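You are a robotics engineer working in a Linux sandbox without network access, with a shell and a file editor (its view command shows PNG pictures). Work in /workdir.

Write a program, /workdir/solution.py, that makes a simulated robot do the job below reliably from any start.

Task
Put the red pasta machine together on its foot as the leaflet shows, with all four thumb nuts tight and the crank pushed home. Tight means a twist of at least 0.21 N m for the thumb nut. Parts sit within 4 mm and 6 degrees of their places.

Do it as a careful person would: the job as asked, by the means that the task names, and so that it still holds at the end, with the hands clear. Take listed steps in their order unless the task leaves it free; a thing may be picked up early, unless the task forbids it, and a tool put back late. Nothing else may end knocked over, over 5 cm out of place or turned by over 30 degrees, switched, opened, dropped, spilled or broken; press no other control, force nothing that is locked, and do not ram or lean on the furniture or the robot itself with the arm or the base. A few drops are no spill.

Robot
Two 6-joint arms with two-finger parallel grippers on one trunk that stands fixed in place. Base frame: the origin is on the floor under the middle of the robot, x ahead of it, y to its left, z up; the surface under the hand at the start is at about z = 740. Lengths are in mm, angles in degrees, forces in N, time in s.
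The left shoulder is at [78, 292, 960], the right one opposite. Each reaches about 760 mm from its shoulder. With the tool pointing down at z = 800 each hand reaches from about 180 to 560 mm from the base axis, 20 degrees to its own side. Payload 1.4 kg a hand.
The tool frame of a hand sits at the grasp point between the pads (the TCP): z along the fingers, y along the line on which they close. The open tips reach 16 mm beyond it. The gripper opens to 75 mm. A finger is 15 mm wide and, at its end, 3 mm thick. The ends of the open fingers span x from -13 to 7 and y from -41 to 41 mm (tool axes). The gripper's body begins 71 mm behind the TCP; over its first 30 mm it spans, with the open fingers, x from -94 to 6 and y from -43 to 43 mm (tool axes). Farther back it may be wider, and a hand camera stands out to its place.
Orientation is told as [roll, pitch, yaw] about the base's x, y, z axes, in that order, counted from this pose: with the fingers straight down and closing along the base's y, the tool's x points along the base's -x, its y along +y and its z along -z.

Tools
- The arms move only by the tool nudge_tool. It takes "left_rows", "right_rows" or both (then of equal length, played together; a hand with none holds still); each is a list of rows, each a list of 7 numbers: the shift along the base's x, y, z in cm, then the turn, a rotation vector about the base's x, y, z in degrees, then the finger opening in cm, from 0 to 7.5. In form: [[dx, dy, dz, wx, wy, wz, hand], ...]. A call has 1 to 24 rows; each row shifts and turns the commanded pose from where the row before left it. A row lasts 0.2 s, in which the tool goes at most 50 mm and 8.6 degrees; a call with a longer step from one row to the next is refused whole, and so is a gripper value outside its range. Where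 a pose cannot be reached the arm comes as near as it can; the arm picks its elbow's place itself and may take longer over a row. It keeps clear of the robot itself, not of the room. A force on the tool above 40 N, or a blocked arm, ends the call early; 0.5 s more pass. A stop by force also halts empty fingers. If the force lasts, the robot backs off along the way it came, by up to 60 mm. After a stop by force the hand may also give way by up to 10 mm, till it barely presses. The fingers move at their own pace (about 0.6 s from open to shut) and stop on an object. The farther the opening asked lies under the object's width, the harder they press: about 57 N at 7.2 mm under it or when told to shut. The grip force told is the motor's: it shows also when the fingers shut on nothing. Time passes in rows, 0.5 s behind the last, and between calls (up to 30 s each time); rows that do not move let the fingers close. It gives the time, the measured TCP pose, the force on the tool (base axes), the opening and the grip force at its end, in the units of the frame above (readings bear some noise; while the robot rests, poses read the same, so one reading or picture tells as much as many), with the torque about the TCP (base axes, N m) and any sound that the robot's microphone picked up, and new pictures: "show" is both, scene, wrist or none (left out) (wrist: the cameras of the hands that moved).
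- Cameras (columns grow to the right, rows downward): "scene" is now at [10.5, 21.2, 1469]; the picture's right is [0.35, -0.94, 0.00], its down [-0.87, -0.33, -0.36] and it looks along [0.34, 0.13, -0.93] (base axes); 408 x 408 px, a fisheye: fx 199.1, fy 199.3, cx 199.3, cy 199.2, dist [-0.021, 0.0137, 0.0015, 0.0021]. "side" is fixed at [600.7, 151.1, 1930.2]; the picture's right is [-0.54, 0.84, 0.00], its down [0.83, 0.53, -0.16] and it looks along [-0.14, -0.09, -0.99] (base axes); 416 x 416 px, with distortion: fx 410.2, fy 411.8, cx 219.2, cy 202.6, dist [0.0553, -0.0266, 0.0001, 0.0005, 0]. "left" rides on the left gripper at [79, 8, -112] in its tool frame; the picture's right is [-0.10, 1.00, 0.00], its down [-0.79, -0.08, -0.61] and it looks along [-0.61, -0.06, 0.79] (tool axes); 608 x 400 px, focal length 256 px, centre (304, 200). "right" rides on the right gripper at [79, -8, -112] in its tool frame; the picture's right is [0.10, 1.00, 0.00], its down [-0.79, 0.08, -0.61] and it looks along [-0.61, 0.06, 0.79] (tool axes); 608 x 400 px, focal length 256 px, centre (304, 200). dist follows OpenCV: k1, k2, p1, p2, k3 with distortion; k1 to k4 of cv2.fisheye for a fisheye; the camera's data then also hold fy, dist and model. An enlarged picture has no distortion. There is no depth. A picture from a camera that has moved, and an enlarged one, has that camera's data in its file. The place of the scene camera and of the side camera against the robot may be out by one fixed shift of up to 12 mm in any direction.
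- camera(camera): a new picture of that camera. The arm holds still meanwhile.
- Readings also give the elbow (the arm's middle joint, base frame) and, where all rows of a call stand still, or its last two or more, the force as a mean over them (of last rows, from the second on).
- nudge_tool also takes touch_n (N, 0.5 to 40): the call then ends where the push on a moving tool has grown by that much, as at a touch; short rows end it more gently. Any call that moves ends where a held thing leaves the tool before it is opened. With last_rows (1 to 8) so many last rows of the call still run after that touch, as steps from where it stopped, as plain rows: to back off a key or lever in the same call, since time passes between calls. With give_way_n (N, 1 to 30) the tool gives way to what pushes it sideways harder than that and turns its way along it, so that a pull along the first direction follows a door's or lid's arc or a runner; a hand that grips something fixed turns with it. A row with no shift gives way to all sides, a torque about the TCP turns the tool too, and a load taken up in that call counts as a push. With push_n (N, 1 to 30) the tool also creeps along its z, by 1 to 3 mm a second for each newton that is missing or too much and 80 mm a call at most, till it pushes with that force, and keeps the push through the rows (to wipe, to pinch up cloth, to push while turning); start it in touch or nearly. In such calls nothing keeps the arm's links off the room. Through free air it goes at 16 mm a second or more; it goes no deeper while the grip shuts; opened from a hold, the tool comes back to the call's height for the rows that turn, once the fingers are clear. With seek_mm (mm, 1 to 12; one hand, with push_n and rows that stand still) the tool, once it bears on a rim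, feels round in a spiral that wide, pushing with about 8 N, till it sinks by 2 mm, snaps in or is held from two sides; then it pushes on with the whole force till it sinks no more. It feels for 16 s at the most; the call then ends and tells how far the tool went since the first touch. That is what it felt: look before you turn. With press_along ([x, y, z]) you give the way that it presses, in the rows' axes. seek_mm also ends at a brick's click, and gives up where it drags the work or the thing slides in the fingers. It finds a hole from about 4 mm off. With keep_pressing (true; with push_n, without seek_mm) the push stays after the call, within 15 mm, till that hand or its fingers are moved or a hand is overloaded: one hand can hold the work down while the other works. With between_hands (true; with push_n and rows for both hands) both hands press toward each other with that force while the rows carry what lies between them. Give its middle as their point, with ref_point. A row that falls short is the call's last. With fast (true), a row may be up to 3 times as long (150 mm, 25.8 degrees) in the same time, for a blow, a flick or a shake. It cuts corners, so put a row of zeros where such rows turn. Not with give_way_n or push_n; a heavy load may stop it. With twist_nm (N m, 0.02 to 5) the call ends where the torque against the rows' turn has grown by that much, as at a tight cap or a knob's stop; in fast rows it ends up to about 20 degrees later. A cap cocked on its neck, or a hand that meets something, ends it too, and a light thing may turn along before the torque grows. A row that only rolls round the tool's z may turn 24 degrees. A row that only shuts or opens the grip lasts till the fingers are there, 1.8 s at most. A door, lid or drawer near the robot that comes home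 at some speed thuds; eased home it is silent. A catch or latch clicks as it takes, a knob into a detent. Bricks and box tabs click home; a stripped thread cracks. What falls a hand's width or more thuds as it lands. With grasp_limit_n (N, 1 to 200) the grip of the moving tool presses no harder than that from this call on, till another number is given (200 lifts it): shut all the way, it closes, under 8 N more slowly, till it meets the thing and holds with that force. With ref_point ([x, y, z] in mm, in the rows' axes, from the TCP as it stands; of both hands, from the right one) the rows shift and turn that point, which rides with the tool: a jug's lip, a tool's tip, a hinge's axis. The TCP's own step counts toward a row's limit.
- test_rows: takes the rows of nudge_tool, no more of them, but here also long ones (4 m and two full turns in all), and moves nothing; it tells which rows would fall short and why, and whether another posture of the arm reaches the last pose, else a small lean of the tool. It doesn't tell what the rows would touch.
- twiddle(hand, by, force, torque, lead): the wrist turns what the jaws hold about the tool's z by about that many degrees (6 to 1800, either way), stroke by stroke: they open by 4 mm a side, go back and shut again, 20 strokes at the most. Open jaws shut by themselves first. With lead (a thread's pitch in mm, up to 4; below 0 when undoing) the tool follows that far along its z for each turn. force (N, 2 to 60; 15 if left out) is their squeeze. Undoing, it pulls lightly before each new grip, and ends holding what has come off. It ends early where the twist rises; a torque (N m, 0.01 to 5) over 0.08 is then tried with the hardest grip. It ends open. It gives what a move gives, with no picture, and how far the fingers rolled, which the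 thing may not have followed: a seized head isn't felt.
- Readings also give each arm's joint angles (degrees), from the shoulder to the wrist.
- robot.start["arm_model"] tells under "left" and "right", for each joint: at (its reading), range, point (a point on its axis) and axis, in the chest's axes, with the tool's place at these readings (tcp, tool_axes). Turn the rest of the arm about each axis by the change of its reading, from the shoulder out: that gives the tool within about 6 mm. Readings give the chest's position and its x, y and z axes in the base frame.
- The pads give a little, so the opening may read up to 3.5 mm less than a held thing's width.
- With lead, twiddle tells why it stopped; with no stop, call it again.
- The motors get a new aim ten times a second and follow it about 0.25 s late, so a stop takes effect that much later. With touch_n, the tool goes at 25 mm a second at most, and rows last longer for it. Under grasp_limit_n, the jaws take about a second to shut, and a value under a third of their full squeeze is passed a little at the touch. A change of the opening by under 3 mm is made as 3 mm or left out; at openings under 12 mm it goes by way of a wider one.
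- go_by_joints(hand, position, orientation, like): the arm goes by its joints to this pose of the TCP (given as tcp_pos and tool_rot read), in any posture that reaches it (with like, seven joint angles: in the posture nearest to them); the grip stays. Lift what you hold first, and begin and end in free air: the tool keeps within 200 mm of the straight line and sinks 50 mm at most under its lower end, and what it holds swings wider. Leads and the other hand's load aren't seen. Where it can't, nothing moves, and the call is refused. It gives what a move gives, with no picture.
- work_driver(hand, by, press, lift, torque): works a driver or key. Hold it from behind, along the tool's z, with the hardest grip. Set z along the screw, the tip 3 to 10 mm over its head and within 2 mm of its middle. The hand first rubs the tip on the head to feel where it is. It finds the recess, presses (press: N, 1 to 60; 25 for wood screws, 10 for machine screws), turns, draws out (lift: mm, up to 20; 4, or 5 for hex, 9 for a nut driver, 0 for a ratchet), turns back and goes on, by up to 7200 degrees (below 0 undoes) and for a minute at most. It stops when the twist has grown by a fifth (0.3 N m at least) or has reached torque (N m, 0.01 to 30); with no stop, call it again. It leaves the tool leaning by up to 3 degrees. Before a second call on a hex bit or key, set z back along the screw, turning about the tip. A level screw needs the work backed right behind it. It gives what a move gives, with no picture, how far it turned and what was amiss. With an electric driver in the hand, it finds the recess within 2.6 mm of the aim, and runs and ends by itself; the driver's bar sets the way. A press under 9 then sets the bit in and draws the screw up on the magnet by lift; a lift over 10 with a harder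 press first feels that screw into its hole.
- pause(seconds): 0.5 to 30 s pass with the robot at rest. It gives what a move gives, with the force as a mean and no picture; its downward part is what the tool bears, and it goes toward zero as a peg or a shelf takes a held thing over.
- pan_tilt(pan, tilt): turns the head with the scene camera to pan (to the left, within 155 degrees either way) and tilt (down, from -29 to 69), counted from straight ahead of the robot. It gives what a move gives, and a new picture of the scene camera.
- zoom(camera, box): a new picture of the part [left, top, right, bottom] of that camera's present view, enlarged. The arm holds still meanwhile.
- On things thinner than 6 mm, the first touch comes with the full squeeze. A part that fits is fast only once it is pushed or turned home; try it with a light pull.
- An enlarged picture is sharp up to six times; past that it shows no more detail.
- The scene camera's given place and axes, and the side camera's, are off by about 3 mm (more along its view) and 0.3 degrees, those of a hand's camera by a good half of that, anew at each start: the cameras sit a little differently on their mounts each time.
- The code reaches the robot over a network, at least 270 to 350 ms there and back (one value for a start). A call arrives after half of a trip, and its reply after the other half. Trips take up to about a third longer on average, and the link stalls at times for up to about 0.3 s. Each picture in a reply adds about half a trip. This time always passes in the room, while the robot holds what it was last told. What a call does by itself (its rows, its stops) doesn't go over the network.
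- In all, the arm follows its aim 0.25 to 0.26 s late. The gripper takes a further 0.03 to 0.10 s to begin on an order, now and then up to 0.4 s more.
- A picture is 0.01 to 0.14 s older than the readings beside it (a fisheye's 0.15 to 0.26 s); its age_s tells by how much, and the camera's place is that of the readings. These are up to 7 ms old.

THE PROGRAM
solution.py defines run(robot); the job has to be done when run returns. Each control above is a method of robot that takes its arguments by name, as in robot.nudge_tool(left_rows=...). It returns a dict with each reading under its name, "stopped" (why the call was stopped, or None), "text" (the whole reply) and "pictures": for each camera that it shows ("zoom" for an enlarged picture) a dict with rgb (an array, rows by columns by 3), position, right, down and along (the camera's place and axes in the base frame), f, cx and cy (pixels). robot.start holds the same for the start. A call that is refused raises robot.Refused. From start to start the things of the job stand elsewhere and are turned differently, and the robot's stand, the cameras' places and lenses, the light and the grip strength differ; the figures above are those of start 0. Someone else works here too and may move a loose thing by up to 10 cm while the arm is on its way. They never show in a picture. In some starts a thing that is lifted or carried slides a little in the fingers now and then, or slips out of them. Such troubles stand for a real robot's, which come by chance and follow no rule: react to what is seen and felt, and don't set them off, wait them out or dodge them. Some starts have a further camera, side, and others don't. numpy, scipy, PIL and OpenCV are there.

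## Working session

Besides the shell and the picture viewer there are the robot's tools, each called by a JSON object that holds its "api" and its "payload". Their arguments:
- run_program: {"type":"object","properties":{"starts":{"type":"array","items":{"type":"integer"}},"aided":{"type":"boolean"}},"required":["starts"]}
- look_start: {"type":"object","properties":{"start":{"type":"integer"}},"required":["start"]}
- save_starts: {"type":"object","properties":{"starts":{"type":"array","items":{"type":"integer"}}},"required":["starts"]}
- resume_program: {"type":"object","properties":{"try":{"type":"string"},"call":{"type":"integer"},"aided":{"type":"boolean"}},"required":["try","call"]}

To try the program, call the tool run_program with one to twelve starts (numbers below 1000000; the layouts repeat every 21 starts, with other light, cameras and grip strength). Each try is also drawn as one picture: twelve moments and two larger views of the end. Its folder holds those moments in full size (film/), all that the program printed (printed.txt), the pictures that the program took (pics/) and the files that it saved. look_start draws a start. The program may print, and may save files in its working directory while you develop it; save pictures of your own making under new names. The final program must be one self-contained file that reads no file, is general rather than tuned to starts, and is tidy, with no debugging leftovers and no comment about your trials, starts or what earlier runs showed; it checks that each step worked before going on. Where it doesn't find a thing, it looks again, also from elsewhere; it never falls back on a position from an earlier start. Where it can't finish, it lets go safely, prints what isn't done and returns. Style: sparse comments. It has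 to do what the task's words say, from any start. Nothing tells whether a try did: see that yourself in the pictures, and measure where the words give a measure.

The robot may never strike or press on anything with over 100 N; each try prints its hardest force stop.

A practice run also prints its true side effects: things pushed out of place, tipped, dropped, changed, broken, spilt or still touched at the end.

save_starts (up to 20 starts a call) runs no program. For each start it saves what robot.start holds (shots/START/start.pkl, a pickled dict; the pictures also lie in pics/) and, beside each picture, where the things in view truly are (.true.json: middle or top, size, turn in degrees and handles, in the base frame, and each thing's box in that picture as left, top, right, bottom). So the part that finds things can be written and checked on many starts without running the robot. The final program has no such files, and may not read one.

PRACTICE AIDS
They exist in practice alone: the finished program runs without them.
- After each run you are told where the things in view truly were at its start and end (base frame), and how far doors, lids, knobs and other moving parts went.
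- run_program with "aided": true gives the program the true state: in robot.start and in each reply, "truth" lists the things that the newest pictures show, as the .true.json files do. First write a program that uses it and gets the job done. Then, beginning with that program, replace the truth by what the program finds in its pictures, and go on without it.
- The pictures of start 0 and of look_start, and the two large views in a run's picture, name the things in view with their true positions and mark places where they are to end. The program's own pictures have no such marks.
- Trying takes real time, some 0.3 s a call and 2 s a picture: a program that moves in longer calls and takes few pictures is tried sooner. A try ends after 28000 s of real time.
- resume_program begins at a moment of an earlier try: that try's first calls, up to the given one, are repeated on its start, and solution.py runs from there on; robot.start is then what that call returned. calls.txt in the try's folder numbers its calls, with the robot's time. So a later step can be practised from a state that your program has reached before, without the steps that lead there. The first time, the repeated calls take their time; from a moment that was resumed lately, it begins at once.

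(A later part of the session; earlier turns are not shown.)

```bash
cd /workdir && ls && wc -l src/* && cat mk.sh && cat src/i_hands.py
```

```text
b1.py
base0.py
base1.py
bundle.py
dev.py
dev0.py
e.py
e1.py
e2.py
e3.py
e4.py
e7.py
e9.py
ed.py
err.pkl
err1.py
err2.py
err3.py
err3f.py
err4.py
fit0.py
fit1.py
fit2.py
fit3.py
fit4.py
fm.py
footfit.pkl
footfit2.pkl
fr1.py
fr2.py
fr3.py
g1.py
g2.py
kin.py
kin0.py
lg.sh
lib.py
mk.sh
models0.py
mont.py
o1.txt
o2.txt
ov.sh
pics
runs
s1.txt
s2.txt
setup.json
shots
solution.py
src
src_014
src_015
src_017
src_018
src_019
src_020
src_021
src_022
src_023
src_old
src_topdrag
st.py
start0
sv
t.py
t_ab.py
t_anchor.py
t_back.py
t_behind.py
t_bias.py
t_cal.py
t_dirs.py
t_drag.py
t_fetch.py
t_first.py
t_fr.py
t_l10.py
t_load.py
t_low.py
t_map.py
t_mv.py
t_peck.py
t_plan.py
t_reach.py
t_slide.py
t_spot.py
t_survey.py
t_time.py
t_top.py
t_tr.py
t_unp.py
t_yoke.py
truth.py
v
x1.py
x2.py
   102 src/a_math.py
    92 src/b_shapes.py
   119 src/c_parts.py
   341 src/d_arm.py
   239 src/e_view.py
   261 src/f_bench.py
   570 src/g_plan.py
   277 src/h_eyes.py
   445 src/i_hands.py
   183 src/j_job.py
  2629 total
#!/bin/bash
# usage: mk.sh '{"until":10}' [extra.py]
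cd /workdir; echo "${1:-{\}}" > setup.json; cat src/*.py dev.py $2 > solution.py; python -c "import ast;ast.parse(open('solution.py').read())"; python -m pyflakes solution.py 2>/dev/null | grep -v 'redefinition\|imported but' | head


# ---------------------------------------------------------------- handling

WEIGHTS = {'dial frame': 3.0, 'crank frame': 3.0, 'chute': 1.0, 'scraper': 0.1, 'bearing': 0.2, 'roller': 1.2,
           'yoke': 0.5, 'nut': 0.1, 'hopper': 0.5, 'crank': 0.5}
# The hand's camera sees these along their length, so the head's has to help.
END_ON = ('scraper', 'roller')
NUT_OPENING, NUT_ADVANCE, LIGHT_GRIP, TWIST, PUSH = 46.0, 0.85, 12, 0.26, 32.0


class Hands:
    """Fetches parts, carries them and sets them down or in."""

    def __init__(self, arms, bench, eyes, planner):
        self.arms, self.bench, self.eyes, self.planner = arms, bench, eyes, planner
        self.gauged = set()

    def travel(self, arm, goal, opening=None):
        if slack(goal) < 0:
            raise Trouble('out of reach')
        for other in self.arms:
            if other is not arm and not other.parked:
                arm.parked = True
                self.travel(other, PARK)
        if arm.adrift or arm.calls > 12 and not arm.held:
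            arm.reset_command()
        opening = arm.opening if opening is None else opening
        path = [arm.q]
        for corner in self.planner.route(arm, goal, opening):
            path += arm.sweep(path[-1], corner, 30 if arm.held else 42)
            path[-1:] = [(path[-2] + 3 * corner) / 4, corner]
        arm.follow(path[1:], opening)
        arm.parked = goal is PARK or goal is ALOFT
        arm.pulse_leads = {way: lead / 2 for way, lead in arm.pulse_leads.items()}
        log('  travel', arm.name, len(path), 'rows; miss', arm.q - goal, arm.tool()[:3, 3] - arm.tool(goal)[:3, 3], 'bias', arm.bias)  # DEBUG

    def gauge(self, arm):
        """Learns an arm's errors from pictures of its fingers and of the foot."""
        if arm in self.gauged:
            return
        s, middle, good = arm.side, self.bench.foot.place[:3, 3], 0
        for k, (at, lean, yaw) in enumerate((((-115, 120, 192), 10, 10), ((-85, 90, 182), 25, -70), ((-65, 60, 192), 30, 60))):
            tool = pose(rz(-35 * s) @ ry(-lean) @ rz(yaw * s) @ DOWN, middle + np.array(at) * (1, s, 1))
            self.travel(arm, arm.joints(tool), 75)
            if k == 0:
                self.eyes.gauge_fingers(arm, self.eyes.look(arm, apply(arm.tool(), [(0, -42, 16), (0, 42, 16), (0, 0, -30)]), 8))
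            good += self.eyes.anchor(arm, self.eyes.look(arm))
        if good < 2:
            raise Trouble(f'the {arm.name} hand does not see the foot')
        self.gauged.add(arm)

    def pick(self, thing, move):
        """Pinches a part as planned and lifts it."""
        arm, opening = move.arm, np.clip(move.span + 2 * move.gap, 12, 75)
        self.gauge(arm)
        tool = thing.place @ move.tool
        self.travel(arm, arm.joints(shifted(tool, HOVER * way_out(tool))), opening)
        kind, was = thing.kind, thing.place
        if not self.eyes.spot(arm, thing, 5):
            raise Lost(thing)
        if thing.kind != kind or norm(offset(thing.place, was)[3:]) > 25:
            raise Trouble(f'the {kind} is not as it seemed')
        tool = thing.place @ move.tool
        arm.follow(arm.line(shifted(tool, 14 * way_out(tool)), 10))
        self.eyes.spot(arm, thing, 2)
        tool = thing.place @ move.tool
        grazing = (apply(tool, LOWEST)[:, 2] - self.bench.floor(apply(tool, LOWEST))).min() < 3
        for height, tolerance in ((14, (4, 0.4 * move.gap, 5, 3, 4, 3)), (2 * grazing, (1.8, 0.4 * move.gap, 1.5, 3, 4, 3))):
            goal = shifted(tool, height * way_out(tool))
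            if height < 14:
                arm.follow(arm.line(goal, 8), free=not grazing)
            arm.trim(goal, apply(goal, PINCH), np.kron(np.eye(2), goal[:3, :3].T) / np.c_[list(tolerance)], 2)
            log('   at', height, 'miss in tool', np.kron(np.eye(2), goal[:3, :3].T) @ offset(arm.tool(), goal))  # DEBUG
        if grazing:
            arm.press(arm.line(shifted(tool, -1.5 * UP))[-1:] * 2, [np.zeros(6)] * 2, PINCH)
            log('   grazed at', offset(arm.tool(), tool))  # DEBUG
        arm.grip(0)
        log('   width', arm.width, 'of', move.width)  # DEBUG
        if not max(move.width - 5, 1) < arm.width < move.span + 3:
            thing.failures.append((arm, move.tool))
            self.let_go(arm, opening)
            raise Lost(thing) if len(thing.failures) > 3 - 2 * thing.unproven else Trouble(f'missed the {thing.kind}')
        grip = inv(thing.place) @ arm.tool()
        slid = move.tool[:3, 1] @ (apply(move.tool, PINCH) - apply(grip, PINCH)) * move.tool[:3, 1]
        share = np.clip((arm.width - move.width) / (move.span - move.width + 1e-6), 0, 1)
        across = unit(share * move.tool[:3, 1] + (1 - share) * move.grip[:3, 1])
        squared = angle(grip[:3, 1], across) * unit(np.cross(grip[:3, 1], across))
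        arm.in_hand = arm.last_seen = inv(nudged(grip, np.r_[slid, squared], apply(grip, PINCH)))
        arm.held, arm.weight, thing.unproven = thing, WEIGHTS[thing.kind], False
        arm.follow(arm.line(shifted(arm.tool(), HOVER * way_out(arm.tool())), 12))
        view = self.eyes.look(arm, apply(thing.place, thing.shape.corners), 12 + norm(squared) / 2)
        if not self.eyes.gauge_load(arm, view, 1.5 + norm(squared) / 25):
            raise Trouble(f'the {thing.kind} is not seen in the hand')

    def drag(self, thing, push):
        """Pushes a part over the table."""
        arm, way, was = push.arm, unit(push.shift), thing.middle()
        self.gauge(arm)
        self.travel(arm, arm.joints(shifted(push.tool, 40 * UP)), push.width)
        for doubt, height in ((5, 20), (2, 0)):
            if not self.eyes.spot(arm, thing, doubt) and doubt == 5:
                raise Lost(thing)
            options = self.planner.pushes(thing, way, [arm], push.tool)
            if not options or norm(thing.middle() - was) > 25:
                raise Trouble(f'the {thing.kind} is not as it seemed')
            push = min(options, key=lambda other: other.cost + norm(other.shift - push.shift) / 3)
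            log('   touch %.1f' % push.cost, thing.middle(), push.normal, push.width, push.shift)  # DEBUG
            start = shifted(push.tool, height * UP - 4 * push.normal)
            if norm(offset(start, arm.tool())[3:]) > 6:
                self.travel(arm, arm.joints(shifted(start, 20 * UP)), push.width)
            arm.follow(arm.line(start, 8), push.width)
        _, _, tool, normal, _, shift = push
        arm.trim(start, apply(start, PINCH), np.diag([0.5, 0.5, 0.5, 0.1, 0.1, 0.1]), 2)
        log('   above', offset(arm.tool(), start), 'lean', lean(tool), arm.q)  # DEBUG
        gone = np.r_[0, 1, 2.5, np.arange(5, norm(shift) + 4, 5.0)]
        path = arm.joints(np.array([shifted(tool, far * way - min(far / 2, 3) * UP - max(3 - far, 0) * normal) for far in gone]))
        if slack(path).min() < -1:
            raise Trouble('out of reach')
        arm.press(path, np.outer(np.minimum(gone / 10, 1), np.r_[0.4 * (way - UP), 0, 0, 0]), (0, 0, 10))
        log('   dragged', offset(arm.tool(), tool), 'of', shift, arm.force)  # DEBUG
        thing.place, thing.upset = shifted(thing.place, (arm.tool()[:3, 3] - tool[:3, 3]) * (1, 1, 0)), True
        arm.follow(arm.line(shifted(arm.tool(), 36 * UP), 8), free=False)
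        if not self.eyes.spot(arm, thing, 8, False):
            self.bench.things.remove(thing)

    def let_go(self, arm, opening, height=HOVER):
        """Opens the hand and draws it back."""
        arm.held, arm.weight = None, 0.0
        arm.grip(opening)
        tool = arm.tool()
        paths = [arm.joints(np.array([shifted(tool, far * way) for far in np.linspace(0, height, 6)[1:]]))
                 for way in (way_out(tool), unit(way_out(tool) - tool[:3, 2]), -tool[:3, 2])]
        paths = [path for path in paths if slack(path).min() > min(2, slack(arm.q) - 0.5)]
        arm.follow(paths[0] if paths else arm.sweep(arm.q, arm.q - (0, height / 8, 0, 0, 0, 0), 10))

    def release_opening(self, arm):
        """How wide the fingers have room to open."""
        for gap in (9, 6, 4):
            width = np.clip(arm.width + 2 * gap + 2, 12, 75)
            tips = finger_centres(arm.tool()[None], np.array([width]))
            if self.planner.clearance(tips, np.tile(FINGER_BALLS[:, 3], 2), [arm.held], 3, False)[0] > 1:
                break
        return width

    def holding(self, arm, place):
        return place @ inv(arm.in_hand)

    def set_down(self, arm, target):
        thing = arm.held
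        self.travel(arm, arm.joints(self.holding(arm, shifted(target.place, target.entry * UP))))
        self.eyes.gauge_load(arm, self.eyes.look(arm, apply(thing.place, thing.shape.corners), 12))
        self.stir(arm, target, -5, 0.5, np.zeros(7))
        for _ in range(3):
            depth = self.depth(arm, target)
            if depth > -2.5:
                break
            self.stir(arm, target, depth - 7, 0.5, np.zeros(3))
        log('   set down at', offset(thing.place, target.place))  # DEBUG
        if self.depth(arm, target) > 15:
            raise Trouble(f'the {thing.kind} does not reach the table')
        self.let_go(arm, self.release_opening(arm))
        thing.place = self.bench.rested(thing.shape, levelled(thing), thing.middle())
        thing.moves += 1

    def put_back(self, arm):
        """Draws the part in the hand out of wherever it is, and sets it down on a free spot."""
        thing = arm.held
        if self.planner.clearance(apply(thing.place, thing.shape.at)[None], 0, [thing], table=False)[0] < 4:
            top = self.bench.foot.place[2, 3] + STUD_TOP + 15 - apply(thing.place, thing.shape.corners)[:, 2].min()
            arm.follow(arm.line(shifted(arm.tool(), np.clip(top, 10, 125) * UP), 8), free=False)
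        usual = [nearest_rest(thing), RESTS[thing.kind][0]]
        hanging = [ry(-lean) @ DOWN @ arm.in_hand[:3, :3] for lean in (0, 25)]
        for rests, count, leeway in ((usual, 140, 1), (usual, 2000, 3), (hanging, 2000, 3), (hanging, 2000, 12)):
            spot = self.planner.best_target(arm, self.planner.spots(thing, rests, count), leeway)
            if spot:
                thing.upset = rests is hanging
                return self.set_down(arm, spot)
        raise Trouble(f'there is no place to set the {thing.kind} down')

    def watch(self, arm, target, margin):
        """Sets the arm's error and the part's place in the hand right, by a picture of the part and its seat."""
        thing = arm.held
        gate = shifted(target.gate(), -4 * target.way)
        view = self.eyes.look(arm, np.vstack([apply(p, thing.shape.corners) for p in (thing.place, gate)]), margin)
        head = self.eyes.anchor(arm, view) and thing.kind in END_ON and self.eyes.glance(thing.middle())
        if not self.eyes.gauge_load(arm, view, 1.0, head):
            raise Trouble(f'the {thing.kind} is not seen in the hand')

    def aim(self, arm, target, gate):
        """Lines the part up so that the shoulder alone can take it to the gate."""
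        weights = np.diag(1 / np.array(GATES[arm.held.kind][1]))
        for look in range(3):
            self.watch(arm, target, 22)
            for pulses in range(3):
                step, miss = arm.correction(self.holding(arm, gate), gate[:3, 3], weights, later=[1])
                step[1] = 0 if 0.2 < step[1] < 1.3 else step[1] - 0.6
                log('    aim', offset(arm.held.place, gate), 'miss %.1f' % miss)  # DEBUG
                if miss < 1 + 0.2 * look and not step[1] or not step.any():
                    break
                arm.pulse(step)
            if pulses < 2:
                break
        if arm.held.kind in ROUND:
            target.adopt(arm.held.place, ROUND[arm.held.kind])

    def depth(self, arm, target):
        """How far the part still is from its target."""
        return (arm.held.place[:3, 3] - target.place[:3, 3]) @ target.way

    def stir(self, arm, target, depth, push, sways, oval=(1, 1), plumb=False):
        """Presses the part toward a depth, while a sideways force of the given sizes goes round an oval."""
        now = self.depth(arm, target)
        line = shifted(arm.held.place, -now * target.way) if plumb else target.place
        places = [shifted(line, d * target.way) for d in np.linspace(now, depth, len(sways) + 1)[1:]]
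        if sways[-1] > 1.5:
            places = places[-1:] * len(places)
        first = self.bench.foot.place[:3, 0]
        axes, phases = np.array([first, np.cross(target.way, first)]), np.arange(len(sways)) * np.pi / 4
        forces = np.c_[np.cos(phases), np.sin(phases)] * oval * np.c_[sways] @ axes - push * target.way
        self.force_through(arm, places, np.c_[forces, 0 * forces])

    def force_through(self, arm, places, wrenches):
        path = arm.joints(self.holding(arm, np.array(places)))
        if slack(path).min() < -1:
            raise Trouble('out of reach')
        arm.press(path, wrenches, arm.in_hand[:3, 3])

    def sink(self, arm, target):
        """Lowers the part to its target, feeling round wherever it sticks; tells whether it has got there."""
        narrows, ovals = map(np.array, zip(*GATES[arm.held.kind][0].items()))
        narrows = narrows - norm(target.place[:3, 3] - target.seat[:3, 3])
        stuck = 0
        while stuck < 3:
            depth = self.depth(arm, target)
            if depth < 1.2 or stuck and depth < min(4, narrows[narrows > 0].min() - 2):
                return True
            if stuck:
                stop, oval = depth - 3.5, ovals[np.argmin(np.abs(narrows - depth))]
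                self.stir(arm, target, stop, 1.8, np.linspace(0.4, 1.6, 22) + 0.8 * stuck, oval)
            else:
                stop = max(*(narrows[narrows < depth + 2] - 4), depth - 28, -2.5)
                plumb = depth > narrows.max() and target.way[2] > 0.9
                self.stir(arm, target, stop, 2.2, np.full(int((depth - stop) / 5) + 7, 1 - 0.5 * plumb), plumb=plumb)
            log('   sink', stuck, 'at', offset(arm.held.place, target.place), 'stop %.1f' % stop, arm.force)  # DEBUG
            stuck = 0 if self.depth(arm, target) < stop + 1.8 else stuck + 1
        return False

    def approaches(self, arm, target):
        """The lead-ins that the arm has reach and room for, best first."""
        gate, rated = target.gate(), []
        for first, stages in lead_ins(arm.held.kind):
            tools = self.holding(arm, gate @ np.array([first] + [stage[0] for stage in stages]))
            q, cost = self.planner.strain(arm, tools, 10 * UP, 25, 1)
            if np.isfinite(cost).all():
                room = self.planner.arm_clearance(arm, q, [arm.width], [arm.held], 4).min()
                outward = gate[:3, :3] @ stages[0][1][:3] @ unit((gate[:3, 3] - self.bench.foot.place[:3, 3]) * X)
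                rated.append((cost.max() - 2 * room - 3 * outward * (arm.held.kind == 'bearing'), first, stages))
        return [(first, stages) for _, first, stages in sorted(rated, key=lambda r: r[0])[:2]] or [(np.eye(4), [])]

    def lead_in(self, arm, gate, first, stages):
        down = np.r_[-1.5 * UP, 0, 0, 0]
        places, wrenches = [gate @ shifted(first, -z * UP) for z in (-1, 1, 2.5, 2.5)], [down] * 4
        for place, wrench, rows in stages:
            start, before, step = places[-1], wrenches[-1], offset(gate @ place, places[-1])
            wrench = down + np.kron(np.eye(2), gate[:3, :3]) @ wrench
            for share in np.linspace(0, 1, rows + 1)[1:]:
                places.append(nudged(start, share * step))
                wrenches.append(before + share * (wrench - before))
        self.force_through(arm, places, wrenches)
        log('   led in to', offset(arm.held.place, gate))  # DEBUG

    def insert(self, arm, target):
        """Takes the part in the hand through its gate and down to its seat."""
        kind, ways = arm.held.kind, self.approaches(arm, target)
        self.travel(arm, arm.joints(self.holding(arm, shifted(target.gate() @ ways[0][0], 14 * target.way))))
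        self.watch(arm, target, 200)
        if kind == 'nut':
            return self.start_nut(arm, target)
        along, swing = target.place[:3, 1], arm.jacobian(target.place[:3, 3])[:3, 1]
        aside = np.clip(12 * (swing @ along) / swing[2], -2, 2) * (kind == 'roller')
        sight = (target.gate() - arm.camera())[:3, 3]
        sight = unit(sight - sight @ target.way * target.way) * (kind not in END_ON)
        for attempt, farther in enumerate((0, 1.5, 0, -1.5, 3, -3)):
            first, stages = ways[attempt // 2 % len(ways)]
            gate = shifted(target.gate() @ first, aside * along + farther * sight)
            arm.follow(arm.line(self.holding(arm, shifted(gate, 5 * target.way)), 6), free=not attempt)
            self.aim(arm, target, gate)
            if stages:
                self.lead_in(arm, target.gate(), first, stages)
            if self.sink(arm, target) and kind == 'chute':
                self.stir(arm, target, target.seat[2, 3] - target.place[2, 3] - 2, 1.8, np.linspace(0.8, 3, 20), (1, 0.3))
            self.watch(arm, target, 22)
            off = offset(arm.held.place, target.place)[:3]
            log('   ended at', offset(arm.held.place, target.place), 'aside', aside)  # DEBUG
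            deep = self.depth(arm, target) < (8 if kind == 'crank' else 3.8)
            if deep and norm(np.cross(off, target.way)) < 4 and angle(arm.held.place[:3, 1], along) < 4:
                return
            aside = np.clip(aside - 0.6 * off @ along, -3, 3) * (kind in END_ON)
        raise Trouble(f'the {kind} does not go in')

    def peck(self, arm, target):
        """Lowers the nut onto its stud; tells whether the tip has entered."""
        goal, touches = 4.5, 0
        while touches < 2 and goal > -8 and self.depth(arm, target) > 8:
            arm.dip(self.depth(arm, target) - goal, arm.in_hand[:3, 3], 0.6)
            log('   dipped to', offset(arm.held.place, target.place), arm.force)  # DEBUG
            touching = self.depth(arm, target) < 11 or norm(arm.force) > 10
            goal, touches = goal - (2.5 if touching else 5), touches + touching
        self.watch(arm, target, 22)
        log('   nut at', offset(arm.held.place, target.place))  # DEBUG
        return self.depth(arm, target) < 8.5 and norm(offset(arm.held.place, target.place)[:2]) < 4.5

    def start_nut(self, arm, target):
        """Sets the nut on its stud and gives it a first turn.

        The camera tells distance poorly, so each try goes to where the stud is likeliest to be after the misses."""
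        arm.follow(arm.line(self.holding(arm, shifted(target.gate(), 10 * UP)), 6))
        target.place = self.eyes.gauge_stud(arm, target.place)
        sight = unit((target.place - arm.camera())[:3, 3] * (1, 1, 0))
        grid = np.mgrid[-4:3:0.25, -2:2:0.25].reshape(2, -1).T
        spots, odds = grid @ [sight, np.cross(UP, sight)], np.exp(-norm((grid + (0.6, 0.1)) / (1.5, 0.6), axis=1) ** 2 / 2)
        for _ in range(16):
            likeliest = max(spots, key=lambda spot: odds @ np.exp(-norm(spots - spot, axis=1) ** 2))
            self.aim(arm, target, shifted(target.gate(), likeliest))
            if self.peck(arm, target):
                break
            odds *= 1 - 0.8 * np.exp(-norm((spots - (arm.held.place - target.place)[:3, 3])[:, :2], axis=1) ** 2)
            for _ in range(4):
                if self.depth(arm, target) < 12:
                    arm.pulse(arm.sinking(self.depth(arm, target) - 15, arm.in_hand[:3, 3]))
        else:
            raise Trouble('the nut does not go on')
        start = shifted(target.place, (self.depth(arm, target) - 2) * UP)
        places = np.array([start @ pose(rz(-a)) for a in range(8, 180, 8)])
        q, cost = self.planner.strain(arm, self.holding(arm, places), 20 * UP, 36, 6)
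        free = np.isfinite(cost)
        free[free] = self.planner.arm_clearance(arm, q[free], [arm.width + 14], [arm.held], 6) > -1
        count = int(np.cumprod(free).sum())
        log('   first stroke', count * 8)  # DEBUG
        if count:
            self.force_through(arm, places[:count], [np.r_[-1.8 * UP, 0, 0, 0]] * count)

    def tighten(self, arm, path):
        """A slow stroke with the nut in the hardest grip; tells whether it has withstood the twist."""
        start, path = arm.tool(), path[:22]
        aims = [arm.rest_aim(q) + way * arm.band(q) for q, way in zip(path, arm.leads(path, arm.LEAST_STEP))]
        stopped = arm.send(aims + aims[-1:] * 2, twist_nm=TWIST) or ''
        held = 'torque' in stopped or 'left the tool' in stopped or not stopped and arm.torque[2] > TWIST + 0.2
        log('   tighten', held, stopped[:70], 'turned', offset(arm.tool(), start), arm.torque, arm.force)  # DEBUG
        arm.grip(NUT_OPENING, LIGHT_GRIP)
        if stopped:
            arm.reset_command()
        return held

    def screw_down(self, nut, seat):
        """Runs a nut down its stud with a light grip, then with a firm one till it has withstood the twist twice running."""
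        nut.place = shifted(seat, (nut.place - seat)[2, 3] * UP)
        arm, tools = self.planner.stroke(nut)
        log('== screw', arm.name, 'lean', lean(tools[0]), 'range', 6 * (len(tools) - 1))  # DEBUG
        self.gauge(arm)
        self.travel(arm, arm.joints(shifted(tools[0], 24 * way_out(tools[0]))), NUT_OPENING)
        self.eyes.anchor(arm, self.eyes.look(arm), nut)
        arm.follow(arm.line(tools[0], 8))
        tools, turns, every = inv(nut.place) @ tools, (len(tools) - 1) / 60, 3 + (len(tools) > 28)
        lead, stops, seen = np.zeros(6), 0, True
        try:
            for count in range(int(18 / turns)):
                if count % 3 == 0 or stops or not seen:
                    seen = self.eyes.gauge_nut(arm, nut, seat)
                    goal = nut.place @ tools[0]
                    arm.trim(goal, apply(goal, PINCH), np.kron(np.eye(2), goal[:3, :3].T) / np.c_[[2, 3, 2, 4, 5, 20]], 2)
                height, path = (nut.place - seat)[2, 3], arm.joints(nut.place @ tools)
                log('   height %.2f' % height)  # DEBUG
                legs = [(path[::-every][-2::-1], 0)]
                if height < 1.1 or stops or not seen:
                    arm.grip(0)
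                    if abs(arm.width - 26) > 4:
                        nut.failures.append((arm, tools[0]))
                        raise Trouble('missed the nut') if seen or len(nut.failures) < 3 else Lost(nut)
                    stops, legs = (stops + 1) * self.tighten(arm, path), []
                    if stops > 1 and height < 2:
                        return
                last = len(path) - 1 if legs else np.argmin(norm(path - arm.q, axis=1))
                arm.stride(legs + [(path[:max(last, 1):every][::-1], NUT_OPENING)], lead, grasp_limit_n=LIGHT_GRIP)
                lead = np.clip(lead + 0.6 * (path[0] - arm.q), -2, 2)
                nut.place = shifted(nut.place, -min(NUT_ADVANCE * turns, height) * UP)
            raise Trouble('the nut does not get tight')
        finally:
            self.let_go(arm, NUT_OPENING, 30)

    def swing_down(self, arm, seat):
        """Lets the crank down along its arc, the handle turning in a light grip."""
        start, tool = offset(inv(seat) @ arm.held.place, np.eye(4))[4], arm.tool()
        handles = np.array([apply(seat @ pose(ry(a)), HANDLE) for a in np.linspace(start, 0, 19)])
        q, cost = self.planner.strain(arm, raised(np.array([tool] * 19), handles - handles[0] + 1.5 * seat[:3, 1]), 20 * UP, 30, 2)
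        free = np.isfinite(cost)
        free[free] = self.planner.arm_clearance(arm, q[free], [arm.width + 10], [arm.held], 6) > -1
        count = int(np.cumprod(free).sum())
        log('   swing down from', start, 'steps', count)  # DEBUG
        if count > 1:
            arm.grip(0, 3)
            arm.follow(q[1:count], free=False)

    def push_home(self, crank, seat):
        """Takes the crank by its hub, turns it to hang straight down and presses it in."""
        way, crank.place = seat[:3, 1], seat
        arm, grip = self.planner.pushing_grip(crank, seat)
        log('== push', arm.name, (seat @ grip)[:3, 2], arm.joints(seat @ grip))  # DEBUG
        self.gauge(arm)
        tool = shifted(seat @ grip, -8 * way)
        self.travel(arm, arm.joints(shifted(tool, 35 * way_out(tool))), 42)
        try:
            off = self.eyes.gauge_crank(arm, crank, seat)
            tool = seat @ pose(ry(off[4]), (0, min(off[1], 0), 0)) @ grip
            for height in (14, 0):
                goal = shifted(tool, height * way_out(tool))
                arm.follow(arm.line(goal, 8))
                self.eyes.anchor(arm, self.eyes.look(arm, apply(seat, crank.shape.corners), 40))
                arm.trim(goal, apply(goal, PINCH), np.kron(np.eye(2), goal[:3, :3].T) / np.c_[[1.5, 3, 1.5, 3, 4, 3]], 2)
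            arm.grip(0)
            log('   width', arm.width)  # DEBUG
            if abs(arm.width - 19) > 3:
                crank.failures.append((arm, grip))
                raise Trouble('missed the crank')
            goal = nudged(arm.tool(), np.r_[(0.5 - off[1]) * way, -off[4] * way], seat[:3, 3])
            for _ in range(2):
                arm.follow(arm.line(goal, 3), free=False)
            ramp = PUSH * np.r_[np.linspace(0, 1, 11), np.ones(5), np.linspace(1, 0, 8)]
            arm.press([arm.joints(goal)] * len(ramp), np.outer(ramp, np.r_[way, 0, 0, 0]), apply(inv(goal), seat[:3, 3]))
            log('   pushed', offset(arm.tool(), goal), arm.force)  # DEBUG
            self.crank_tests(arm, crank, seat)  # DEBUG
        finally:
            self.let_go(arm, 42, 35)
        off = self.eyes.gauge_crank(arm, crank, seat)
        if off[1] < -3.8 or abs(off[4]) > 3.5:
            raise Trouble('the crank is not home')


class Lost(Trouble):
    """A part is not where it was."""

    def __init__(self, thing):
        super().__init__(f'the {thing.kind} is gone')
        self.thing = thing
```

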